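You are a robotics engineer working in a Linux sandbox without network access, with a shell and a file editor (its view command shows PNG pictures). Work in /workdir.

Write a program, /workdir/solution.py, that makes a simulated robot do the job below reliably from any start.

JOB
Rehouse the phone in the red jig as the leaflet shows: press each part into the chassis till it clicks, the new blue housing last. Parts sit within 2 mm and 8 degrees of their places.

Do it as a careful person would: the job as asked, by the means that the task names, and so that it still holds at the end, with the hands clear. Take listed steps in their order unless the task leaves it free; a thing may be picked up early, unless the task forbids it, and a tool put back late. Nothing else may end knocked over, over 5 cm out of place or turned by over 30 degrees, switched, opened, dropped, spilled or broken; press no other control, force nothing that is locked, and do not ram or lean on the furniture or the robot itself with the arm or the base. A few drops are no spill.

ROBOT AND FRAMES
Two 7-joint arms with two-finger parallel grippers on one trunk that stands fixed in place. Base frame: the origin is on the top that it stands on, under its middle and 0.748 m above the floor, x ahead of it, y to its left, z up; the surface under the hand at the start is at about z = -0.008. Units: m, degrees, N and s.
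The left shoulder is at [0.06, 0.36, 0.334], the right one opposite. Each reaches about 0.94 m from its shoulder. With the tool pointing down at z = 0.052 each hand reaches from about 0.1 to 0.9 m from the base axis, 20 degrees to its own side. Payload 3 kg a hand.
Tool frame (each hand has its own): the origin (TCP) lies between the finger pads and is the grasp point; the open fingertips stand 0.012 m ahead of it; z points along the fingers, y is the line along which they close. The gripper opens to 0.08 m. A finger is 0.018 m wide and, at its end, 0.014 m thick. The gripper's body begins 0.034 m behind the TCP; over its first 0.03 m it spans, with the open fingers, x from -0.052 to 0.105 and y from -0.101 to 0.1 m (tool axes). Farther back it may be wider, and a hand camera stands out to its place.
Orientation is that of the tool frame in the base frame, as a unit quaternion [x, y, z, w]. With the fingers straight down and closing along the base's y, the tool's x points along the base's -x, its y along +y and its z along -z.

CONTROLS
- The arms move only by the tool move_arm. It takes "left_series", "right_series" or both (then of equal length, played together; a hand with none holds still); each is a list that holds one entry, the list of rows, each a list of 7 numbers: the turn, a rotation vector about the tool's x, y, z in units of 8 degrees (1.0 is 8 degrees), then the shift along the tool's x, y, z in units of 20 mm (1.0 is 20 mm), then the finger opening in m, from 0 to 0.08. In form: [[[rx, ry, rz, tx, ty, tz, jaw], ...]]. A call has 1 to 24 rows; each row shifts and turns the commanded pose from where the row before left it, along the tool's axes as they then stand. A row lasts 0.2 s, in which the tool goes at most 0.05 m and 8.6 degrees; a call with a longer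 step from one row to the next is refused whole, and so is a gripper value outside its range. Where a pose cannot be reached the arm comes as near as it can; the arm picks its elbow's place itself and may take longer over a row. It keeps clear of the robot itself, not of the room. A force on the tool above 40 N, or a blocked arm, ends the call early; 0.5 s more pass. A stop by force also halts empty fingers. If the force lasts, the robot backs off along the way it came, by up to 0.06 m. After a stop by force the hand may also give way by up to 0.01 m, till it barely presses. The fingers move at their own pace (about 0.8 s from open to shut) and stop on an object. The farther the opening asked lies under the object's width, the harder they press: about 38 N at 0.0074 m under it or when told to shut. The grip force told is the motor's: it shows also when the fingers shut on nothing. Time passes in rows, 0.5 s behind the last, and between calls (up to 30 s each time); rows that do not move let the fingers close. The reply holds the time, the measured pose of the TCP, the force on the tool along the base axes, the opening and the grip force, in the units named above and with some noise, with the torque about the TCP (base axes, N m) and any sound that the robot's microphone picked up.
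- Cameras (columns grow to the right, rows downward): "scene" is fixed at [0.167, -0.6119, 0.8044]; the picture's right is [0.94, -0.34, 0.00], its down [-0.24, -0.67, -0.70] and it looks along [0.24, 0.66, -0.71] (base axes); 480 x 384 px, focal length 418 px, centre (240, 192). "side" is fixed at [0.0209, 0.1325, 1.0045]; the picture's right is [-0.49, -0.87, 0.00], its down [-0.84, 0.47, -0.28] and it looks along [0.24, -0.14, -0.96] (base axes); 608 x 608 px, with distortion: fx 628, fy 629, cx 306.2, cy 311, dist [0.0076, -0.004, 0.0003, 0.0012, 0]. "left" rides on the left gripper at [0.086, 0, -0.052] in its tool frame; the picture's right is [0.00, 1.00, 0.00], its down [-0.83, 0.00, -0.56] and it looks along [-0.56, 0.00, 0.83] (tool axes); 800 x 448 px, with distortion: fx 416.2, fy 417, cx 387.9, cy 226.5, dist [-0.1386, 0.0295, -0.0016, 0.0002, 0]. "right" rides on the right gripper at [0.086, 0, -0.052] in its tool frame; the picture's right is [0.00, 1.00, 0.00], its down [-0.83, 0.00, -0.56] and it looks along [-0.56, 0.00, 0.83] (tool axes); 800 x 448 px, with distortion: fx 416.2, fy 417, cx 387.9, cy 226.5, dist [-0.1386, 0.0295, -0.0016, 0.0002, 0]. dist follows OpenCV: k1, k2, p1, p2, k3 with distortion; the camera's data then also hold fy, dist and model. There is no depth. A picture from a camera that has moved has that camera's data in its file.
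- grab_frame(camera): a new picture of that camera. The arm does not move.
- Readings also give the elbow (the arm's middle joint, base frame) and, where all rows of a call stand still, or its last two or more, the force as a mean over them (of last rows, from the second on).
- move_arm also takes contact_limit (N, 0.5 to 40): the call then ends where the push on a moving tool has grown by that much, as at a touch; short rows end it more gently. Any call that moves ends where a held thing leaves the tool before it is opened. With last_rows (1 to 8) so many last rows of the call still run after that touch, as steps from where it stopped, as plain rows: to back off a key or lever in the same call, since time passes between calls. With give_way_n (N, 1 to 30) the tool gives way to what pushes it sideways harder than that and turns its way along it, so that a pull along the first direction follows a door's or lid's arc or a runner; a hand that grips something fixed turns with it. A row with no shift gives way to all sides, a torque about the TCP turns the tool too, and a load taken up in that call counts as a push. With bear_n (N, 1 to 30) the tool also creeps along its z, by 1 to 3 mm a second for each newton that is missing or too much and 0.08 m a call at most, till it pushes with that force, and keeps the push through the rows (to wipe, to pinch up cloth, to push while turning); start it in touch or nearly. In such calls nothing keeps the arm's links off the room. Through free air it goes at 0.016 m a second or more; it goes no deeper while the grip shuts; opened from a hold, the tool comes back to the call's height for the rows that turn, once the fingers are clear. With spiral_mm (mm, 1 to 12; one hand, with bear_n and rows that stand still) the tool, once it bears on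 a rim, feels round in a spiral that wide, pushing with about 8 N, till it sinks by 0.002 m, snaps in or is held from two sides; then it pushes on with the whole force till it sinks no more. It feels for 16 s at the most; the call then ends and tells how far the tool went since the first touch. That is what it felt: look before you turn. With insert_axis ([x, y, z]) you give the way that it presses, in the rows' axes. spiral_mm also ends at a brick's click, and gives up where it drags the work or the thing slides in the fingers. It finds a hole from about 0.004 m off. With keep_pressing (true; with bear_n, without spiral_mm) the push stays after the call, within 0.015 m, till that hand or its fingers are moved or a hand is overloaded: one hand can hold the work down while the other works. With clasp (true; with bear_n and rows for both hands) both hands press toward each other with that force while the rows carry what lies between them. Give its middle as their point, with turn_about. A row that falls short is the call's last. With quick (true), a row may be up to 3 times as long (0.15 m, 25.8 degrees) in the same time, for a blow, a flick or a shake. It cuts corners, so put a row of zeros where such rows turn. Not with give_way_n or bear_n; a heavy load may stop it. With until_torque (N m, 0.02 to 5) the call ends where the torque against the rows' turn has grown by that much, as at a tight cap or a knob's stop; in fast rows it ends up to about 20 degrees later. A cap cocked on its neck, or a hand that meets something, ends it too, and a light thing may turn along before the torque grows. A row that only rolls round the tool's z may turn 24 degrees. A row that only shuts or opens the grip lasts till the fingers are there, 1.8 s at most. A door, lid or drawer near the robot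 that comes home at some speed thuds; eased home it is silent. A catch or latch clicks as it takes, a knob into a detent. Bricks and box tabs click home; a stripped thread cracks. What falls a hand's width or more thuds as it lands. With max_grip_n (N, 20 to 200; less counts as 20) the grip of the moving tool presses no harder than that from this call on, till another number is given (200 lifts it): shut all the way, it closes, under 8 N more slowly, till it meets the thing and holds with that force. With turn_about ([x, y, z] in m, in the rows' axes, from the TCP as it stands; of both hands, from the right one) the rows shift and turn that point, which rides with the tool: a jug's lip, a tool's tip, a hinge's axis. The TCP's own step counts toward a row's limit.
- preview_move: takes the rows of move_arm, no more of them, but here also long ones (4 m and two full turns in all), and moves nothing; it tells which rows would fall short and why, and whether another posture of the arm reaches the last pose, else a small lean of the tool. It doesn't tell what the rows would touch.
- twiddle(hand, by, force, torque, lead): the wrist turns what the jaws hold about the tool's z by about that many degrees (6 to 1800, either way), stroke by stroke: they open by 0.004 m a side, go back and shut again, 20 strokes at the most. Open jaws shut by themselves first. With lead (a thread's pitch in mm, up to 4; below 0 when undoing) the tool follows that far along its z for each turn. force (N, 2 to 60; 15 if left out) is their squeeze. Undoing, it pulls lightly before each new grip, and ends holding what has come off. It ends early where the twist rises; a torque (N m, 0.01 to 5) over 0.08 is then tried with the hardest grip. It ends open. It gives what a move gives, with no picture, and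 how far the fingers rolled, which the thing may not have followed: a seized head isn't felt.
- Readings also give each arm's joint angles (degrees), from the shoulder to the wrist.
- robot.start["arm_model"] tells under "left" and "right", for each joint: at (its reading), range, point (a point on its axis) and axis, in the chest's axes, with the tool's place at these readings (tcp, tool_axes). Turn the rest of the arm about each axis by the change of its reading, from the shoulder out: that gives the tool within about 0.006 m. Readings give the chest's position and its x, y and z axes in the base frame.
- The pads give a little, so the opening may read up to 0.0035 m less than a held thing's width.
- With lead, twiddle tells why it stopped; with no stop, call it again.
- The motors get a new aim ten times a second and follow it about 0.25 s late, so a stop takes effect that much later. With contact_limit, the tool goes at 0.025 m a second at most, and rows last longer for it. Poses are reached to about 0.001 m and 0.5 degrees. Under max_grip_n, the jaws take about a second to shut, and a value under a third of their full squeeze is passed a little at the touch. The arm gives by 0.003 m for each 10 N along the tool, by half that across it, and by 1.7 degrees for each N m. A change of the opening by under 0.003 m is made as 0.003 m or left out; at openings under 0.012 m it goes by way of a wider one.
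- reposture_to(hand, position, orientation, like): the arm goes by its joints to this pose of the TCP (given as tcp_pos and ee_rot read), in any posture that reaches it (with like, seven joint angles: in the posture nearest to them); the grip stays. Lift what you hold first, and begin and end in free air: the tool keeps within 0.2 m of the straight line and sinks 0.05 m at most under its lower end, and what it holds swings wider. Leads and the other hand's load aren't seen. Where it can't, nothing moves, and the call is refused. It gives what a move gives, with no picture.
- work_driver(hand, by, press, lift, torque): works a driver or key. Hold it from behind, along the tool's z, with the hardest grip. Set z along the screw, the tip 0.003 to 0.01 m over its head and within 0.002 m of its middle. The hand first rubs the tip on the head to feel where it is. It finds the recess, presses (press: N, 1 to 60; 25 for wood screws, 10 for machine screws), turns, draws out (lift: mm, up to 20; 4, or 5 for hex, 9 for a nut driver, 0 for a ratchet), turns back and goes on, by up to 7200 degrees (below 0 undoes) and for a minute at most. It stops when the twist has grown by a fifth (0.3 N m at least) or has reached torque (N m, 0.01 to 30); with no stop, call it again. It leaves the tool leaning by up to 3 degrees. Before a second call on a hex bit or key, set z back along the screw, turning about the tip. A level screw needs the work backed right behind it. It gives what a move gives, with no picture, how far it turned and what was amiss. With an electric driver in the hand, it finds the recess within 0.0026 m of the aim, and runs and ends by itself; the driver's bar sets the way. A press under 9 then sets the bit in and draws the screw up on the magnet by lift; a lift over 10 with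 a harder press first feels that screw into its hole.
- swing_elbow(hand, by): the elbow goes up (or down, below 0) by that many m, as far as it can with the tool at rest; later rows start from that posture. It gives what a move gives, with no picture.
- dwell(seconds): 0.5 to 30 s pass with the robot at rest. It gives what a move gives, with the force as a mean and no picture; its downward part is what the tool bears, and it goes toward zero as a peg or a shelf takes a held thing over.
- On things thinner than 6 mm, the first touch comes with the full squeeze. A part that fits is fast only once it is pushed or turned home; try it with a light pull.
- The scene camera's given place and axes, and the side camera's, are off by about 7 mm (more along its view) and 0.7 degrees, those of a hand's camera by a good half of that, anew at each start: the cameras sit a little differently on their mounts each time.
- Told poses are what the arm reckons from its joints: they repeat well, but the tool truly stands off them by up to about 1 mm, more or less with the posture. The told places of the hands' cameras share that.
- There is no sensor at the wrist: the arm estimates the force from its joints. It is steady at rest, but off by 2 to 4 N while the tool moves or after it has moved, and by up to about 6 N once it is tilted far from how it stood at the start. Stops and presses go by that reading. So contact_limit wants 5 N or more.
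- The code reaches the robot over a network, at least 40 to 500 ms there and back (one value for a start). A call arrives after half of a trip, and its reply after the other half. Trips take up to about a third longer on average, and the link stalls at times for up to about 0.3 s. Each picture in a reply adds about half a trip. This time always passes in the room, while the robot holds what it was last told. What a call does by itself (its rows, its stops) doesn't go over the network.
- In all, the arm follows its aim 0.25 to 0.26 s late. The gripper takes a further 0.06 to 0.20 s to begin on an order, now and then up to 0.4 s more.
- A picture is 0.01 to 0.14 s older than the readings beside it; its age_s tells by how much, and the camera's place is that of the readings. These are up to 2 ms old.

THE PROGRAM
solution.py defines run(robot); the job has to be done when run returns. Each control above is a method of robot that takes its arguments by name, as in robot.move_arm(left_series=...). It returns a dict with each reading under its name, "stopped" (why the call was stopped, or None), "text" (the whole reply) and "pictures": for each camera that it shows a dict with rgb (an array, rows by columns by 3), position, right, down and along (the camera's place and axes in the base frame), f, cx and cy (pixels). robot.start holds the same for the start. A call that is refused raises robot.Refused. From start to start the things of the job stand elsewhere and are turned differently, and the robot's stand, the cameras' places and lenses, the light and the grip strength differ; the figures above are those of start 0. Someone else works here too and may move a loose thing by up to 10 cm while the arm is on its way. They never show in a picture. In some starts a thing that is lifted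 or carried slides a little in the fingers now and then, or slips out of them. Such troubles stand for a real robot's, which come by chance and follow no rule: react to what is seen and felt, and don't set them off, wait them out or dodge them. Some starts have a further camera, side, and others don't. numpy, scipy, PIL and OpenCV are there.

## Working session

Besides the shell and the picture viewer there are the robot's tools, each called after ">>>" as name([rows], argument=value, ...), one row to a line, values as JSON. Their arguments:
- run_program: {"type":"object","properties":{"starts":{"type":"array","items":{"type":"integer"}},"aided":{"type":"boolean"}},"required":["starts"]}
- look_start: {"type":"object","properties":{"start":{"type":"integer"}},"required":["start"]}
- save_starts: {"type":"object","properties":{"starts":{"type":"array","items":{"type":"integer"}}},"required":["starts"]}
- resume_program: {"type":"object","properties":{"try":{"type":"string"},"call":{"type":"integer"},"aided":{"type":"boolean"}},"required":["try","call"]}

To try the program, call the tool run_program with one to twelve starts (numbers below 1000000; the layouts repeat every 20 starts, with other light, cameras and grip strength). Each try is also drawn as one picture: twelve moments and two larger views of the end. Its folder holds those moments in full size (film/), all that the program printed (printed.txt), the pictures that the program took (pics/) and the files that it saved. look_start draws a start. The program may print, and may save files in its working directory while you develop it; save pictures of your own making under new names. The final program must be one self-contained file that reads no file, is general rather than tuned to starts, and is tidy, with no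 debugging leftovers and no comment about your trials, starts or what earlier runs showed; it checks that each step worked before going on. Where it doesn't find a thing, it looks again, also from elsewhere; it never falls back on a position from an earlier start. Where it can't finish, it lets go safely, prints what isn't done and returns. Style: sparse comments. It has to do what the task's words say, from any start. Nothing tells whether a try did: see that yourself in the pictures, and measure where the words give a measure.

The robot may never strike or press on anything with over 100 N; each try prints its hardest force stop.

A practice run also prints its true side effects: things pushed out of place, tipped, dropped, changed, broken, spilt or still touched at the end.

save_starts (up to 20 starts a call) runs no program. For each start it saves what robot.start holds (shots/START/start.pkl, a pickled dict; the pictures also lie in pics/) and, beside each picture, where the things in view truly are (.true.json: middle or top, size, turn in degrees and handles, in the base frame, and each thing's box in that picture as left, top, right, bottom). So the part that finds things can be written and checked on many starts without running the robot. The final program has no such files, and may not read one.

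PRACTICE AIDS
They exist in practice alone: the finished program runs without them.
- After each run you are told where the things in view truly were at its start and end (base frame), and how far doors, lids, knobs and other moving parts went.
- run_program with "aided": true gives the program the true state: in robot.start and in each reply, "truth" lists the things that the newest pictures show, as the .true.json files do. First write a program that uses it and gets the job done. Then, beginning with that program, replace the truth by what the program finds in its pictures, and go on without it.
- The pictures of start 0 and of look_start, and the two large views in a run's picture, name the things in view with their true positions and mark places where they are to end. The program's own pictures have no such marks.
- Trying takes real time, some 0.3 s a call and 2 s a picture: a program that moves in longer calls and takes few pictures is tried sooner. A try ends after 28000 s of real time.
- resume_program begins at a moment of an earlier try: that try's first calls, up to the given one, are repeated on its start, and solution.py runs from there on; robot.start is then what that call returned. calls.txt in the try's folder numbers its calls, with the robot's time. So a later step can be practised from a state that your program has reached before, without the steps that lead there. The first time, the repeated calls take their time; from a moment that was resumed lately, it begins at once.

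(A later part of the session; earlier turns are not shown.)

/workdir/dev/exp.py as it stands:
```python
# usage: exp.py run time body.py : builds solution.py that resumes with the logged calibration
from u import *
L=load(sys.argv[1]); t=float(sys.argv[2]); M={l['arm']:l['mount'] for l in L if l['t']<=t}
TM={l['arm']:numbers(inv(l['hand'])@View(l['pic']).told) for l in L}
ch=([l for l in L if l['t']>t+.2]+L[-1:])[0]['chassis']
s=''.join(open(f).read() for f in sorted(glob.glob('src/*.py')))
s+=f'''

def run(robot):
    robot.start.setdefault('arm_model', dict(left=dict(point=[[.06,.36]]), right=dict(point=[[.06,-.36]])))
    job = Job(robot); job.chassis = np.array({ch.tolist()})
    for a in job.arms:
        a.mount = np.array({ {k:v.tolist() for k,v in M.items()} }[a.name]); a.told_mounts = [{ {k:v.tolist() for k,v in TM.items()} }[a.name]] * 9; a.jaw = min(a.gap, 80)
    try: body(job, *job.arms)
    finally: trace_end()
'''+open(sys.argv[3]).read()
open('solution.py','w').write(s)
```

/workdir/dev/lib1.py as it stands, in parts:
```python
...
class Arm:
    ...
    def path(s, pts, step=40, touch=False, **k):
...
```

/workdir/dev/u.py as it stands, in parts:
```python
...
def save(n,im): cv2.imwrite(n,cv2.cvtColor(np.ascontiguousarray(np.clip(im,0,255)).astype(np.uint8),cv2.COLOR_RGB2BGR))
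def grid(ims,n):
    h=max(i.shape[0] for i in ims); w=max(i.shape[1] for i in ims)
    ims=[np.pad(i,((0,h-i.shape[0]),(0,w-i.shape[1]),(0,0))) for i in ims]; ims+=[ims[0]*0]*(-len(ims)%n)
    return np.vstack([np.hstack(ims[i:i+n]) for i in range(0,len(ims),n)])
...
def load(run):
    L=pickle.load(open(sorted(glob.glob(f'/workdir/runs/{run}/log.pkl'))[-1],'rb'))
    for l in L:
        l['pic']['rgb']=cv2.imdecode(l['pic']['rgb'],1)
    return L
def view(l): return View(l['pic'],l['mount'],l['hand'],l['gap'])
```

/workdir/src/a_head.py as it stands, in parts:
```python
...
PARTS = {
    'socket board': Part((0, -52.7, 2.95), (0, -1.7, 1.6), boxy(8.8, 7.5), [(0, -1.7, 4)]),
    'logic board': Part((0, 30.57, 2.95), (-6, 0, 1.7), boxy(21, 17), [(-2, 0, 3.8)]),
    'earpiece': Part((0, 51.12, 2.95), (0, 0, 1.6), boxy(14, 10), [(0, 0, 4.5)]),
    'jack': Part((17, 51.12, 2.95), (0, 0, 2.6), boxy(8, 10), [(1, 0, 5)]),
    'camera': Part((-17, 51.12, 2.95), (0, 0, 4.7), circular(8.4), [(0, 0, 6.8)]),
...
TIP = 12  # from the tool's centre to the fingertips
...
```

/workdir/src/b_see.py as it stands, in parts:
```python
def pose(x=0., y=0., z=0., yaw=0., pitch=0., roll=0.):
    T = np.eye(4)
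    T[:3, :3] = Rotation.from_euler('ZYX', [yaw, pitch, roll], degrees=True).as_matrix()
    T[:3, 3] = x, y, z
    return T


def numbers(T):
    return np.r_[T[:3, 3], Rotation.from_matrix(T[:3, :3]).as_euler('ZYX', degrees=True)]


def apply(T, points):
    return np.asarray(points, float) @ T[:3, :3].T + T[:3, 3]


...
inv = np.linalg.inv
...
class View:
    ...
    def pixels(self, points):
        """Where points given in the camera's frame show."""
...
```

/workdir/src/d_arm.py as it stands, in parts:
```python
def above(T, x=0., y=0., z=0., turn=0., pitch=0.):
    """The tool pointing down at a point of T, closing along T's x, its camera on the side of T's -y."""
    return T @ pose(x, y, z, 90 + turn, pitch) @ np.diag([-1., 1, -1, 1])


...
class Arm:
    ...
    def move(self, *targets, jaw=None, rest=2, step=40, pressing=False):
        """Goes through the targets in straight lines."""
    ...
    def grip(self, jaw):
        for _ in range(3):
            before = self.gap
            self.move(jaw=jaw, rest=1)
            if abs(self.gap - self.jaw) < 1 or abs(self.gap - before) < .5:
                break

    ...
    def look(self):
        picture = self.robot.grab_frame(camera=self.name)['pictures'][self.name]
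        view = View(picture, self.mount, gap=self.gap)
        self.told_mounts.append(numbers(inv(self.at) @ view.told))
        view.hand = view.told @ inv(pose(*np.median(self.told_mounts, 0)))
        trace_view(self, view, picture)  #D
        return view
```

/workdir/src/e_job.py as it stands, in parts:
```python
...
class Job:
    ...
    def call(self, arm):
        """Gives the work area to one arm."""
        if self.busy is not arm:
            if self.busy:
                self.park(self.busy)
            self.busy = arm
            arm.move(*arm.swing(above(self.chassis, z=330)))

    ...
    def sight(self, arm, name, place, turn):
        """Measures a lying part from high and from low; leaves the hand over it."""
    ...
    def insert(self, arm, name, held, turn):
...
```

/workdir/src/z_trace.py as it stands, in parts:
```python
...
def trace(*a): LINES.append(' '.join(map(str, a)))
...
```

```bash
cd /workdir && grep -A14 "^== earpiece" runs/019_start20/trace.txt | cut -c1-110 | tail -6; cat > /tmp/b1.py <<'EOF'
def body(self, L, R):
    name = 'earpiece'; arm = L; arm.jaw = 0
    point = above(self.chassis @ pose(*PARTS[name].seat), *PARTS[name].presses[0]) @ pose(z=-TIP)
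    def go(tag, z, **k):
        try: arm.move(pose(z=z) @ point, pressing=True, **k)
        except Trouble: tag += ' STOP'
        return '%s %s %s g%.1f/%.0f' % (tag, (arm.at[:3, 3] - point[:3, 3]).round(1), arm.force, arm.gap, arm.reply['left_gripper_force'])
    trace(arm.gap, arm.at[:3, 3] - point[:3, 3])
    for jaw, step in (0, 1.5), (0, 1.5), (0, .4), (0, .4), (4, 1.5), (4, 1.5), (4, .4), (4, .4):
        if jaw != arm.jaw: arm.grip(jaw)
        trace(jaw, step, go('in', -1, step=step, rest=0), '|', go('deep', -5, step=step, rest=0), '|', go('hold', -5, rest=20), '|', go('out', 5, step=3, rest=0))
EOF
python3 dev/exp.py 019_start20 179.6 /tmp/b1.py
```

```text
   settle 0 [ 0.27 -0.26 -0.03 -0.12 -0.24 -0.11]
  down [-0.14  0.48  2.07 -0.12 -0.11 -0.12] [0.1 2.2 0.4]
  chassis [0.21 0.15 0.09 0.2 ] [0.89]
  inspect [-0.03  0.48  1.    0.  ] [0.65]
   >> 181.4 ['stopped in row 5 (left hand): the force on the tool passed its limit at 40 N (the readings are f
TROUBLE the left arm was stopped
```

>>> resume_program(try="019_start20", call=110)

```text
start 20: the program ran to its end; ended at 272 s after 33 calls; force stops 8, the hardest at 51 N; side effects: none; picture: runs/020_start20/film.png
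truly, at the start (base frame, m): blue logic board middle [0.3, -0.16, 0.009], turned -104.0 degrees; green socket board middle [0.242, 0.191, 0.009], turned -85.0 degrees; square camera middle [0.351, 0.222, 0.011], turned -87.0 degrees; gold earpiece middle [0.353, 0.172, 0.009], turned -89.0 degrees; white headphone jack middle [0.356, 0.122, 0.01], turned -84.0 degrees; round vibration motor middle [0.296, 0.219, 0.009], turned -86.0 degrees; long loudspeaker middle [0.299, 0.169, 0.01], turned -88.0 degrees; orange link strip middle [0.273, 0.113, 0.009], turned -90.0 degrees; black board shield middle [0.241, -0.149, 0.01], turned -99.0 degrees; small phone battery middle [0.174, -0.136, 0.01], turned -101.0 degrees; new blue housing middle [0.216, -0.24, 0.011], turned -103.0 degrees; phone leaflet middle [0.529, 0.156, 0.127], turned -80.0 degrees; blue charging board middle [0.339, 0.316, 0.036], turned -84.0 degrees; stripped phone chassis middle [0.287, 0.001, 0.007], turned -84.0 degrees; large parts mat middle [0.225, -0.195, 0.004], turned -101.0 degrees; small parts mat middle [0.299, 0.169, 0.001], turned -87.0 degrees
truly, at the end (base frame, m): blue logic board middle [0.3, -0.16, 0.009], turned -103.0 degrees; green socket board middle [0.235, -0.004, 0.009], turned -84.0 degrees; square camera middle [0.351, 0.222, 0.011], turned -87.0 degrees; gold earpiece middle [0.338, 0.006, 0.009], turned -84.0 degrees; white headphone jack middle [0.356, 0.122, 0.01], turned -84.0 degrees; round vibration motor middle [0.296, 0.219, 0.009], turned -86.0 degrees; long loudspeaker middle [0.299, 0.169, 0.01], turned -88.0 degrees; orange link strip middle [0.274, 0.113, 0.009], turned -90.0 degrees; black board shield middle [0.242, -0.149, 0.01], turned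 -99.0 degrees; small phone battery middle [0.174, -0.137, 0.01], turned -101.0 degrees; new blue housing middle [0.216, -0.24, 0.011], turned -103.0 degrees; stripped phone chassis middle [0.287, 0.001, 0.007], turned -84.0 degrees; small parts mat middle [0.299, 0.169, 0.001], turned -87.0 degrees; large parts mat middle [0.225, -0.195, 0.004], turned -101.0 degrees; phone leaflet middle [0.529, 0.156, 0.127], turned -80.0 degrees; blue port bung middle [0.243, 0.285, 0.012], turned -84.0 degrees
```

```bash
cd /workdir && sed -E 's/ +/ /g' $(ls -d runs/*/ | tail -1)trace.txt | cut -c1-250 | head -40
```

```text
0.0 [0.83 0.77 4.75]
 >> 182.8 ['heard: snap'] [-2.6 4.7 15. ]
 >> 189.3 ['stopped in row 3 (left hand): the force on the tool passed its limit at 40 N (the readings are from after the stop); the commanded pose is now the measured one'] [-3.2 3.9 8.9]
0 1.5 in [-0.2 -0.9 1.6] [0.7 3.4 6.3] g0.0/23 | deep [-0.1 -0.8 0.1] [-2.6 4.7 15. ] g0.0/22 | hold [-0.1 -0.9 0.1] [-2.7 4.5 14.8] g0.0/23 | out STOP [-0.4 -1.1 0.3] [-3.2 3.9 8.9] g0.0/0
 >> 198.4 ['stopped in row 2 (left hand): the force on the tool passed its limit at 40 N (the readings are from after the stop); the commanded pose is now the measured one'] [-0.7 -0.1 -0.7]
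0 1.5 in [-0.5 -0.1 0.2] [-1.5 -0.5 2.5] g0.0/0 | deep [-0.4 -0.2 0. ] [-3.8 4.4 14.8] g0.0/0 | hold [-0.4 -0.3 0. ] [-3.2 3.9 13.5] g0.0/0 | out STOP [-0.4 -0.4 0.2] [-0.7 -0.1 -0.7] g0.0/0
0 0.4 in [-0.4 -0.4 0.2] [-1.1 0.8 1.7] g0.0/0 | deep [-0.1 -0.5 0. ] [-2.4 0.6 12. ] g0.0/0 | hold [-0.1 -0.5 0. ] [-2.5 0.5 12.3] g0.0/0 | out [-0.6 0.6 4.6] [ 0.5 0.9 -1.5] g0.0/0
 >> 217.5 ['stopped in row 11 (left hand): the force on the tool passed its limit at 40 N (the readings are from after the stop); the commanded pose is now the measured one'] [ 0.8 0.3 -0.3]
0 0.4 in [ 0.2 -0.2 0.1] [-0.3 1.2 1.6] g0.0/0 | deep STOP [ 0.5 -0.4 0.2] [ 0.8 0.3 -0.3] g0.0/0 | hold [ 0.6 -0.6 -0.1] [-1.7 4.1 13.6] g0.0/0 | out [0.1 0.1 4.7] [ 1.2 1.2 -1. ] g0.0/0
4 1.5 in [-0.1 -0. 0.4] [0.4 2. 3.1] g4.0/0 | deep [ 0.2 -0.3 0.1] [-3.5 4.4 13.5] g4.0/0 | hold [ 0.2 -0.3 0.1] [-3.4 4.4 13.5] g4.0/0 | out [ 0.2 -0.3 4.8] [ 0.1 -0.7 -1.2] g4.0/0
 >> 238.2 ['stopped in row 5 (left hand): the force on the tool passed its limit at 40 N (the readings are from after the stop); the commanded pose is now the measured one'] [-0.1 -1. -1.8]
4 1.5 in STOP [-0.4 0.1 0.7] [-0.1 -1. -1.8] g4.0/0 | deep [ 0. -0.3 0. ] [-2.7 3.4 12.8] g4.0/0 | hold [ 0.1 -0.3 0. ] [-2.9 3.7 12.8] g4.0/1 | out [-0.2 -0.3 5.1] [ 0. 0.4 -1.7] g4.0/0
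 >> 253.1 ['stopped in row 7 (left hand): the force on the tool passed its limit at 51 N (the readings are from after the stop); the commanded pose is now the measured one'] [-0.7 1.8 -1.1]
 >> 259.4 ['stopped in row 3 (left hand): the force on the tool passed its limit at 40 N (the readings are from after the stop); the commanded pose is now the measured one'] [-0.1 1.7 -1.8]
4 0.4 in [-0.1 -0.1 0.2] [-1.8 1.8 5.4] g4.0/0 | deep STOP [ 0. -0.1 0.3] [-0.7 1.8 -1.1] g4.0/0 | hold [ 0.2 -0.4 0. ] [-4. 3.9 12.3] g4.0/0 | out STOP [ 0.4 -0.7 0.6] [-0.1 1.7 -1.8] g4.0/0
 >> 261.8 ['stopped in row 5 (left hand): the force on the tool passed its limit at 40 N (the readings are from after the stop); the commanded pose is now the measured one'] [-1.4 0.4 -1.4]
 >> 272.2 ['stopped in row 4 (left hand): the force on the tool passed its limit at 40 N (the readings are from after the stop); the commanded pose is now the measured one'] [-0.5 2.7 -1.1]
4 0.4 in STOP [-0.2 0.2 0.4] [-1.4 0.4 -1.4] g4.0/0 | deep [ 0.2 -0.3 0. ] [-3.6 4.6 13. ] g4.0/0 | hold [ 0.1 -0.2 -0.1] [-3.7 4.4 12.9] g4.0/0 | out STOP [ 0.1 -0.1 0.3] [-0.5 2.7 -1.1] g4.0/0
```

```bash
cd /workdir && cat > /tmp/b1.py <<'EOF'
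def body(self, L, R):
    import re
    name = 'earpiece'; arm = L; arm.jaw = 0
    seat = self.chassis @ pose(*PARTS[name].seat)
    def trial(tag, point, n=8):
        stops = []; zs = []; fs = []
        def go(*zs, **k):
            try: arm.move(*[pose(z=z) @ point for z in zs], pressing=True, **k)
            except Trouble: stops.extend(re.findall(r'row (\d+) .*limit at (\d+)', arm.reply['text'])[:1])
        go(8, step=3); go(2, step=2); go(-3, step=1)
        for i in range(n):
            go(-5.5, -2, -4, step=1, rest=0); zs.append(arm.at[2, 3] - point[2, 3]); fs.append(arm.force)
        go(8, step=3); go(8, step=3)
        trace('T', tag, stops, np.median(zs).round(2), np.median(fs, 0), (arm.at - arm.aim)[:3, 3]); 
        if np.linalg.norm((arm.at - arm.aim)[:3, 3]) > 1.2: arm.aim = arm.at
    P = lambda x=0, y=0, pitch=0, roll=0, z=4.5: above(seat, x, y, z, pitch=pitch) @ pose(roll=roll) @ pose(z=-TIP)
    trial('flat', P())
    trial('pitch4', P(y=-5, pitch=4))
    trial('pitch-4', P(y=5, pitch=-4))
    trial('pitch12', P(y=-5, pitch=12))
    trial('one', P(x=9))
    trial('roll5', P(x=9, roll=5))
    trial('roll-5', P(x=9, roll=-5))
    arm.move(pose(z=10) @ P(y=-60))
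    trial('floor', P(y=-60, x=-6, z=0))
    arm.move(pose(z=10) @ P(y=-60)); arm.move(pose(z=10) @ P(y=-50, x=50))
    trial('jig', P(y=-50, x=50, z=-2.95))
EOF
python3 dev/exp.py 019_start20 179.6 /tmp/b1.py
```

```text
(no output)
```

>>> resume_program(try="019_start20", call=110)

```text
start 20: the program ran to its end; ended at 460 s after 120 calls; force stops 6, the hardest at 52 N; side effects: none; picture: runs/021_start20/film.png
truly, at the start (base frame, m): blue logic board middle [0.3, -0.16, 0.009], turned -104.0 degrees; green socket board middle [0.242, 0.191, 0.009], turned -85.0 degrees; square camera middle [0.351, 0.222, 0.011], turned -87.0 degrees; gold earpiece middle [0.353, 0.172, 0.009], turned -89.0 degrees; white headphone jack middle [0.356, 0.122, 0.01], turned -84.0 degrees; round vibration motor middle [0.296, 0.219, 0.009], turned -86.0 degrees; long loudspeaker middle [0.299, 0.169, 0.01], turned -88.0 degrees; orange link strip middle [0.273, 0.113, 0.009], turned -90.0 degrees; black board shield middle [0.241, -0.149, 0.01], turned -99.0 degrees; small phone battery middle [0.174, -0.136, 0.01], turned -101.0 degrees; new blue housing middle [0.216, -0.24, 0.011], turned -103.0 degrees; phone leaflet middle [0.529, 0.156, 0.127], turned -80.0 degrees; blue charging board middle [0.339, 0.316, 0.036], turned -84.0 degrees; stripped phone chassis middle [0.287, 0.001, 0.007], turned -84.0 degrees; large parts mat middle [0.225, -0.195, 0.004], turned -101.0 degrees; small parts mat middle [0.299, 0.169, 0.001], turned -87.0 degrees
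truly, at the end (base frame, m): blue logic board middle [0.3, -0.16, 0.009], turned -103.0 degrees; green socket board middle [0.235, -0.004, 0.009], turned -84.0 degrees; square camera middle [0.351, 0.222, 0.011], turned -87.0 degrees; gold earpiece middle [0.338, 0.006, 0.009], turned -84.0 degrees; white headphone jack middle [0.356, 0.122, 0.01], turned -84.0 degrees; round vibration motor middle [0.296, 0.219, 0.009], turned -86.0 degrees; long loudspeaker middle [0.299, 0.169, 0.01], turned -88.0 degrees; orange link strip middle [0.274, 0.113, 0.009], turned -90.0 degrees; black board shield middle [0.242, -0.149, 0.01], turned -99.0 degrees; small phone battery middle [0.174, -0.137, 0.01], turned -101.0 degrees; new blue housing middle [0.216, -0.24, 0.011], turned -103.0 degrees; stripped phone chassis middle [0.287, 0.001, 0.007], turned -84.0 degrees; large parts mat middle [0.225, -0.195, 0.004], turned -101.0 degrees; small parts mat middle [0.299, 0.169, 0.001], turned -87.0 degrees; phone leaflet middle [0.529, 0.156, 0.127], turned -80.0 degrees; blue port bung middle [0.243, 0.285, 0.012], turned -84.0 degrees
```

```bash
cd /workdir && grep "^T" $(ls -d runs/*/ | tail -1)trace.txt | sed -E 's/ +/ /g'| cut -c1-250 | head -40
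```

```text
T flat [('9', '40'), ('8', '52'), ('8', '49'), ('7', '40'), ('4', '40')] 0.35 [-0.4 2.2 1.3] [-0.4 -0.5 -0.3]
T pitch4 [] 0.67 [-1.35 6.85 12.2 ] [-0.4 -0.9 -0.4]
T pitch-4 [] 0.57 [-2.6 3.7 12.45] [ 0.4 -0.4 -0.2]
T pitch12 [] 1.41 [-0.45 5.55 16. ] [-1.3 -0.8 -0.1]
T one [('9', '40')] 0.05 [-1.7 2.8 10.4] [-0.3 0.6 0.2]
T roll5 [] 0.49 [-2.6 2.05 12.9 ] [-0.4 0.3 -0.7]
T roll-5 [] -0.51 [-1.2 1.1 8.6] [-0.6 0.3 -0.1]
T floor [] 0.25 [ 0.4 4.2 11.9] [-0.3 0.5 -0.4]
T jig [] 0.5 [-3.35 3.95 12.25] [-0.1 0.7 0. ]
```

```bash
cd /workdir && awk '($2>50 && $2<56)' runs/019_start20/calls.txt | tr '\n' ';'; cat > /tmp/b1.py <<'EOF'
def body(self, L, R):
    arm = L; arm.jaw = 80
    S = pose(242.43, 190.7, 6.86, -84.9); B = pose(300.28, -160.33, 7.19, -103.61)
    def touch(tag, T, x, y, jaw, z):
        p = above(T, x, y, TIP)
        arm.move(pose(z=12) @ p, pressing=True); arm.grip(jaw); arm.move(pose(z=6) @ p, pressing=True)
        try: arm.move(pose(z=z - 1.5) @ p, step=1, pressing=True)
        except Trouble: tag += ' STOP'
        trace('T', tag, x, y, jaw, numbers(inv(T) @ arm.at @ pose(z=TIP))[:3], arm.force)
        arm.look()
        arm.move(pose(z=12) @ p, step=4, pressing=True)
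    arm.move(above(self.chassis, z=200))
    B = self.sight(arm, 'logic board', B, 0)
    touch('can', B, -6, 0, 0, 3.8); touch('beside', B, -6, 5, 24, 1); touch('conn', B, -4, -2, 30, 1.8); touch('top edge', B, 0, 19.5, 10, 1); touch('mat', B, 0, 0, 58, -4)
    arm.move(above(self.chassis, z=100))
    self.busy = L; self.call(R); arm = R
    S = self.sight(arm, 'socket board', S, 0)
    touch('usb', S, 0, -1, 0, 3.8); touch('beside', S, -1, 0, 12, 1); touch('conn', S, 0, 0, 26, 1.8); touch('mat', S, 0, 0, 58, -4)
EOF
python3 dev/exp.py 019_start20 53.4 /tmp/b1.py
```

```text
23 50.9 s move_arm;24 51.3 s grab_frame;25 53.4 s move_arm;26 53.7 s grab_frame;
```

>>> resume_program(try="019_start20", call=26)

```text
start 20: the program ran to its end; ended at 172 s after 67 calls; force stops 0; side effects: none; picture: runs/022_start20/film.png
truly, at the start (base frame, m): blue logic board middle [0.3, -0.16, 0.009], turned -104.0 degrees; green socket board middle [0.242, 0.191, 0.009], turned -85.0 degrees; square camera middle [0.351, 0.222, 0.011], turned -87.0 degrees; gold earpiece middle [0.353, 0.172, 0.009], turned -89.0 degrees; white headphone jack middle [0.356, 0.122, 0.01], turned -84.0 degrees; round vibration motor middle [0.296, 0.219, 0.009], turned -86.0 degrees; long loudspeaker middle [0.299, 0.169, 0.01], turned -88.0 degrees; orange link strip middle [0.273, 0.113, 0.009], turned -90.0 degrees; black board shield middle [0.241, -0.149, 0.01], turned -99.0 degrees; small phone battery middle [0.174, -0.136, 0.01], turned -101.0 degrees; new blue housing middle [0.216, -0.24, 0.011], turned -103.0 degrees; phone leaflet middle [0.529, 0.156, 0.127], turned -80.0 degrees; blue charging board middle [0.339, 0.316, 0.036], turned -84.0 degrees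; stripped phone chassis middle [0.287, 0.001, 0.007], turned -84.0 degrees; large parts mat middle [0.225, -0.195, 0.004], turned -101.0 degrees; small parts mat middle [0.299, 0.169, 0.001], turned -87.0 degrees
truly, at the end (base frame, m): blue logic board middle [0.3, -0.161, 0.009], turned -104.0 degrees; green socket board middle [0.242, 0.191, 0.009], turned -85.0 degrees; square camera middle [0.351, 0.222, 0.011], turned -87.0 degrees; gold earpiece middle [0.353, 0.172, 0.009], turned -89.0 degrees; white headphone jack middle [0.356, 0.122, 0.01], turned -84.0 degrees; round vibration motor middle [0.296, 0.219, 0.009], turned -86.0 degrees; long loudspeaker middle [0.299, 0.169, 0.01], turned -88.0 degrees; orange link strip middle [0.273, 0.113, 0.009], turned -90.0 degrees; black board shield middle [0.241, -0.149, 0.01], turned -99.0 degrees; small phone battery middle [0.174, -0.137, 0.01], turned -101.0 degrees; new blue housing middle [0.216, -0.24, 0.011], turned -103.0 degrees; small parts mat middle [0.299, 0.169, 0.001], turned -87.0 degrees; blue port bung middle [0.243, 0.285, 0.012], turned -84.0 degrees; red button middle [0.199, 0.281, 0.012], turned -84.0 degrees; peg holder middle [0.271, 0.311, 0.002], turned -84.0 degrees; silver torch lens middle [0.281, 0.312, 0.012], turned -84.0 degrees
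```

```bash
cd /workdir && grep -E "^T|sight" $(ls -d runs/*/ | tail -1)trace.txt | sed -E 's/ +/ /g'| cut -c1-250 | head -40; python3 - <<'EOF'
import sys,os; sys.path.insert(0,'dev')
from u import *
L=load(sorted(os.listdir('runs'))[-1]); ims=[]
for l in L:
    if l['tag']=='touch':
        v=view(l); u=v.pixels(apply(inv(v.camera)@v.hand,[0,0,12])); im=cv2.getRectSubPix(l['pic']['rgb'],(256,100),tuple(map(float,u)))
        im=cv2.resize(im,None,fx=2,fy=2,interpolation=cv2.INTER_CUBIC)[::-1,::-1]; ims.append(255*(im/255)**.6)
save('v/a.png',grid(ims,3))
EOF
```

```text
 sight [ 300.35 -160.09 7.17 -103.59] [0.92 0.93] z over jig 3.60
T can -6 0 0 [-5.66 0.17 4.23] [-0.2 1.2 3.5]
T beside -6 5 24 [-5.18 5.33 2.73] [-2.6 6.2 8.9]
T conn -4 -2 30 [-3.62 -1.88 2.63] [-0.9 2.5 5.7]
T top edge 0 19.5 10 [ 0.66 20.42 1.03] [1.6 2.6 0. ]
T mat 0 0 58 [ 0.64 -0.05 -4.87] [ 1.8 1.6 -0.8]
 sight [241.71 190.8 7.49 -84.85] [0.91 0.65] z over jig 3.92
T usb 0 -1 0 [ 0.26 -1.81 3.81] [-2. 0.9 6.9]
T beside -1 0 12 [-1.29 -0.04 1.91] [-0.1 -0.3 7.7]
T conn 0 0 26 [-0.1 0.12 2.11] [-2.1 -1.7 7.5]
T mat 0 0 58 [ 0.34 0.19 -5.29] [-0.1 0.4 4.5]
```

View /workdir/v/a.png

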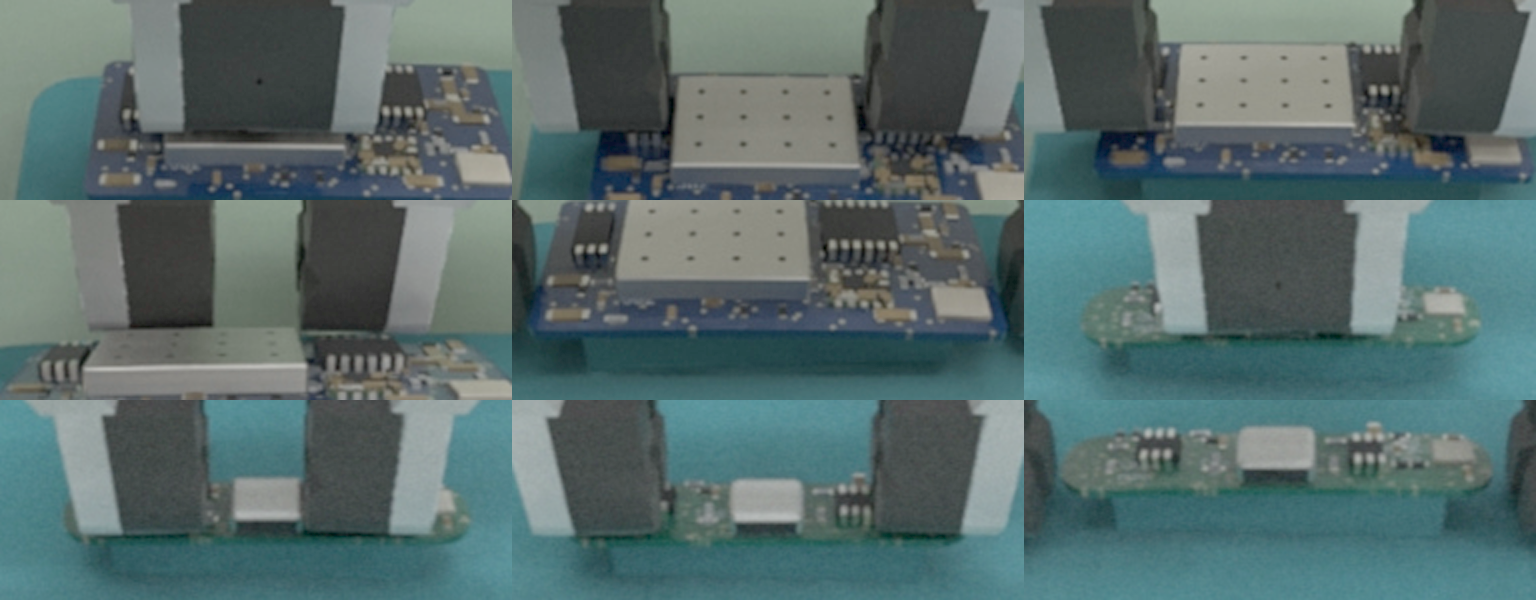

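```bash
cd /workdir && grep -E "==|chassis|inspect|held" runs/019_start21/trace.txt | sed -E 's/ +/ /g' | tr '\n' ';' | sed 's/==/\n==/g; s/chassis/c/g; s/inspect/i/g; s/held/h/g'; python3 - <<'EOF'
import sys,os; sys.path.insert(0,'dev')
from u import *
L=load('019_start21'); ims=[l['pic']['rgb'][::-1,::-1] for l in L if l['tag'] in ('inspect','insert')][-4:]
save('v/a.png',grid(ims,2))
EOF
```

```text
== socket board 50.7; h [ 0.11 -0.33 -0.45] [-0.56] [0.47]; c [ 0.37 -0.1 -0.06 -0.01] [0.98]; h [-0.02 -0.09 -0.13] [0.3] [0.6]; c [ 0.17 0.58 -0.22 0.03] [0.91]; i [0.24 0.22 1. 0.4 ] [0.62];
== logic board 108.9; h [-0.01 -0.02 -0.03] [-0.32] [0.68]; c [-0.02 -0.36 0.03 0.07] [0.9]; h [ 0.03 -0.03 -0.04] [0.26] [0.62]; c [-0.24 0.12 0.09 -0.07] [0.88]; i [-0.05 0.15 1. -0.12] [0.85]; c [-0.26 -0.38 0.22 -0.01] [0.89]; i [ 0.03 -0.15 0. 0. ] [0.9];
== earpiece 153.5; h [-0.34 0.29 0.39] [-1.37] [0.98]; c [-0.01 0.02 -0.14 -0.01] [0.86]; h [0.02 0.01 0.02] [-0.24] [0.98]; c [-0.06 0.33 -0.1 0.07] [0.85]; i [ 0.1 -0.04 1. -0.16] [0.81]; c [ 0.04 0.01 -0.01 -0.01] [0.84]; i [ 0.01 -0.22 0. 0.53] [0.74];
== jack 189.1; h [0.56 0.2 0.26] [0.16] [0.93]; c [ 0.06 0.24 0.02 -0.02] [0.83]; h [-0.01 -0. -0. ] [-0.03] [0.98]; c [-0.14 -0.15 0.04 0.05] [0.82]; i [ 0.19 -0.07 1. -1.68] [0.95]; c [ 0.14 0.12 -0.2 0.02] [0.83]; i [ 0.18 0.01 0. -0.88] [0.94];
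== camera 233.5;
== motor 267.5; h [0.24 0.24 0.35] [-0.] [0.31]; c [-0.5 0.09 0.11 -0.06] [0.85]; h [-0.12 -0.23 -0.31] [0.] [0.18]; c [ 0.14 -0.07 0.31 -0.05] [0.8]; i [-0.05 0.13 1. -0. ] [0.97]; c [0.05 0.06 0. 0.01] [0.8]; i [ 0.05 -0.08 0. -0. ] [1.];
== loudspeaker 313.6; h [-0.37 0.08 0.09] [-0.07] [0.96]; c [-0.07 -0.08 -0.09 -0.02] [0.8]; h [0.02 0.01 0.01] [-0.04] [0.99]; c [0.4 0.07 0.13 0.27] [0.76]; i [0.41 0.14 1. 0.63] [0.89]; c [ 0.25 -0.13 -0.13 -0.07] [0.76]; i [0.04 0.03 0. 0.42] [0.83];
== link strip 359.1; h [0.38 0.11 0.14] [-0.34] [0.85]; c [-0.06 0.13 -0.11 0.03] [0.75]; h [ 0.01 -0.03 -0.04] [0.08] [0.88]; c [-0.18 -0.36 0.34 -0.18] [0.63]; i [-0.07 0.43 1. -0.22] [0.84]; c [0.44 0.38 0.05 0.08] [0.69]; i [-0.03 0.05 -0. -0.15] [0.91];
== battery 402.2; h [0.33 0.06 0.07] [0.15] [0.96]; c [ 0. -0.13 -0.74 -0.1 ] [0.63]; h [-0.02 -0.04 -0.05] [0.07] [0.87]; c [-0. -0.27 1.15 0.07] [0.6]; i [-0.34 -0.59 1. 0.07] [0.98]; c [-0.34 0.03 -0.35 0.06] [0.62]; i [-0.09 -0.38 -0. 0.04] [0.88];
== shield 451.2; h [ 0.52 -0.27 -0.35] [0.05] [0.95]; c [ 0.06 -0.07 0.03 0.04] [0.55]; h [-0.01 -0. -0. ] [0.01] [0.96]; c [ 0.39 -0.57 0.21 0.03] [0.44]; i [-0.13 0.1 1. 0.28] [0.86]; c [-0.06 0.03 0.1 -0.24] [0.44]; i [-0.25 0.2 -0. 0.32] [0.91];
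== housing 497.5; h [-0.59 0.01 0. ] [0.04] [0.84]; c [-0.96 -0.73 3.52 -0.68] [0.43]; h [0.05 0.02 0.03] [-0.05] [0.8]; c [ 0.9 -0.56 4.86 0.69] [0.19]; i [ 0.7 -2.32 1. -0.06] [0.61]; c [ 0.71 -0.59 3.42 0.7 ] [0.19]; i [ 0.47 -2.82 -0. -0.23] [0.59];
```

View /workdir/v/a.png

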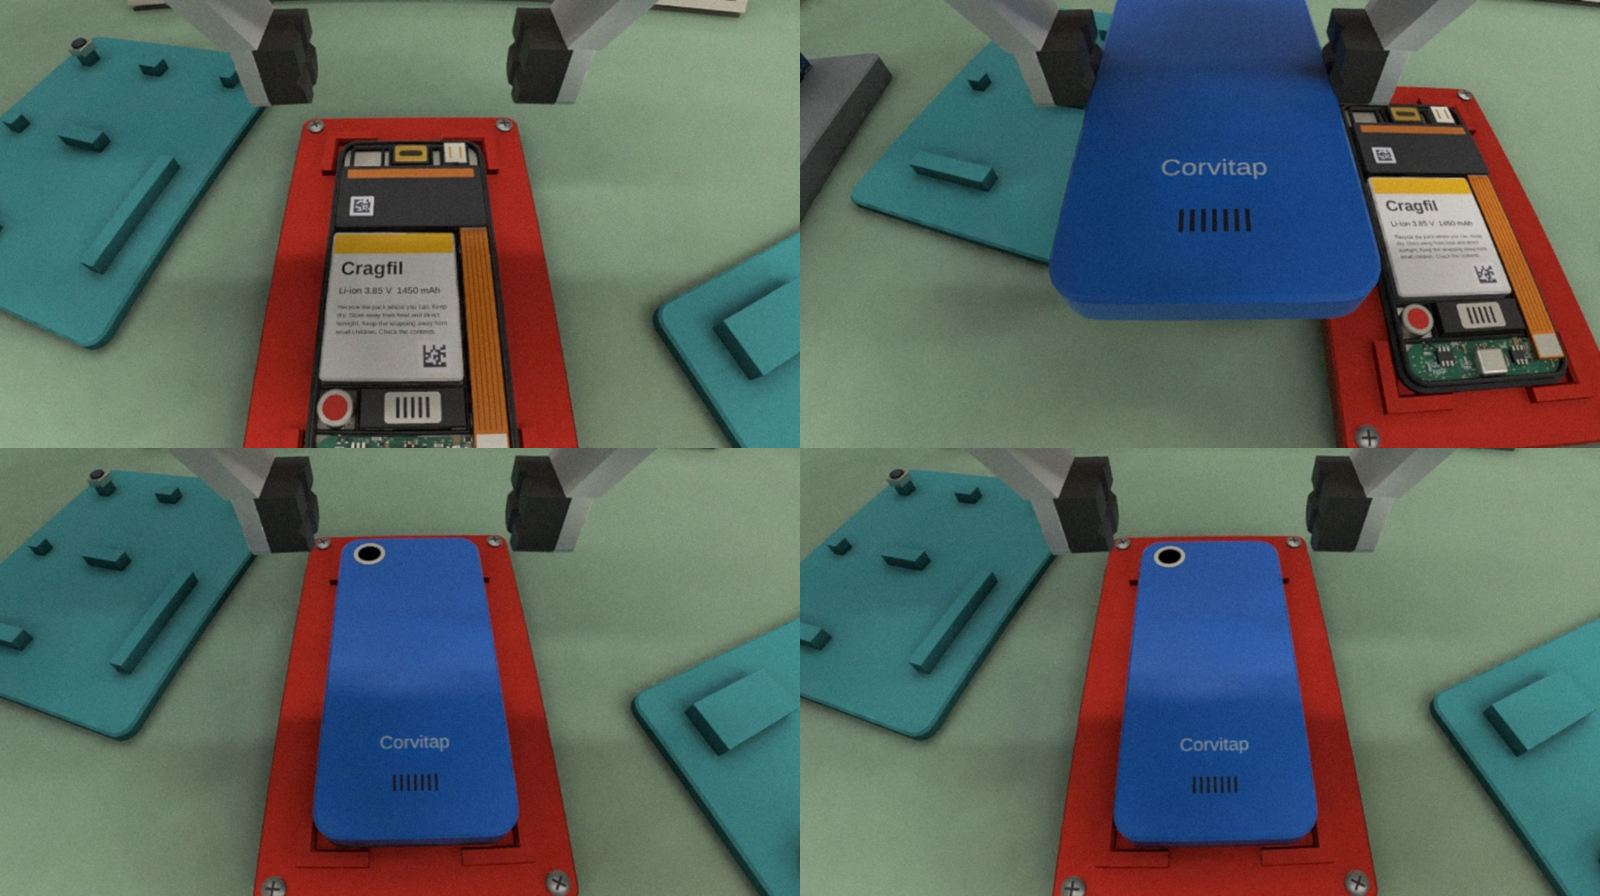

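```bash
cd /workdir && grep -rh -i "out of reach" runs/*/trace.txt runs/*/printed.txt | cut -c1-420 | awk '!s[substr($0,1,12)]++' | head -6; grep -h -i "posture" runs/009*/printed.txt | cut -c1-400 | head -4; python3 - <<'EOF'
import pickle
for s in 0,4,7,12,19:
    d=pickle.load(open(f'shots/{s}/start.pkl','rb')); print(s,d['left_tcp_pos'],d['right_tcp_pos'],d['left_ee_rot'],list(d['pictures']))
EOF
```

```text
   >> 52.3 ['left hand out of reach, approached as far as the arm can: row 5 (row 5: joint 2, 4 at its end (1 is at the shoulder); short by 0.02 m and 3.0 degrees)'] [-0.9  1.3  1.2]
 r t 324.6 p [ 327.1 -305.2  248.7] e [ 27.1 -55.2  98.7] [-17.17  17.19 -46.99] f [-0.2  2.6  0.7] gap 79.9 0.1  ["right hand out of reach, approached as far as the arm can: row 7 (row 7: the arm would meet the robot's body; short by 0.016 m and 7.0 degrees)"]
   >> ['right hand out of reach, approached as far as the arm can: row 6 (row 6: joint 5, 6 at its end (1 is at the shoulder); short by 0.004 m and 6.0 degrees)']
0 [0.6208, 0.2738, 0.3388] [0.4606, -0.2485, 0.2352] [-0.001, 1.0, 0.001, 0.0] ['scene', 'right', 'left', 'side']
4 [0.5124, 0.2248, 0.2511] [0.5337, -0.2553, 0.2562] [0.0, 1.0, 0.0, 0.0] ['scene', 'right', 'left', 'side']
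7 [0.5979, 0.2671, 0.2457] [0.579, -0.165, 0.2419] [0.0, 1.0, 0.0, 0.0] ['scene', 'right', 'left', 'side']
12 [0.6096, 0.146, 0.2791] [0.488, -0.2925, 0.3413] [0.0, 1.0, 0.0, -0.001] ['scene', 'right', 'left', 'side']
19 [0.672, -0.056, 0.2359] [0.0681, -0.7801, 0.2711] [0.0, 1.0, 0.0, 0.0] ['scene', 'right', 'left', 'side']
```

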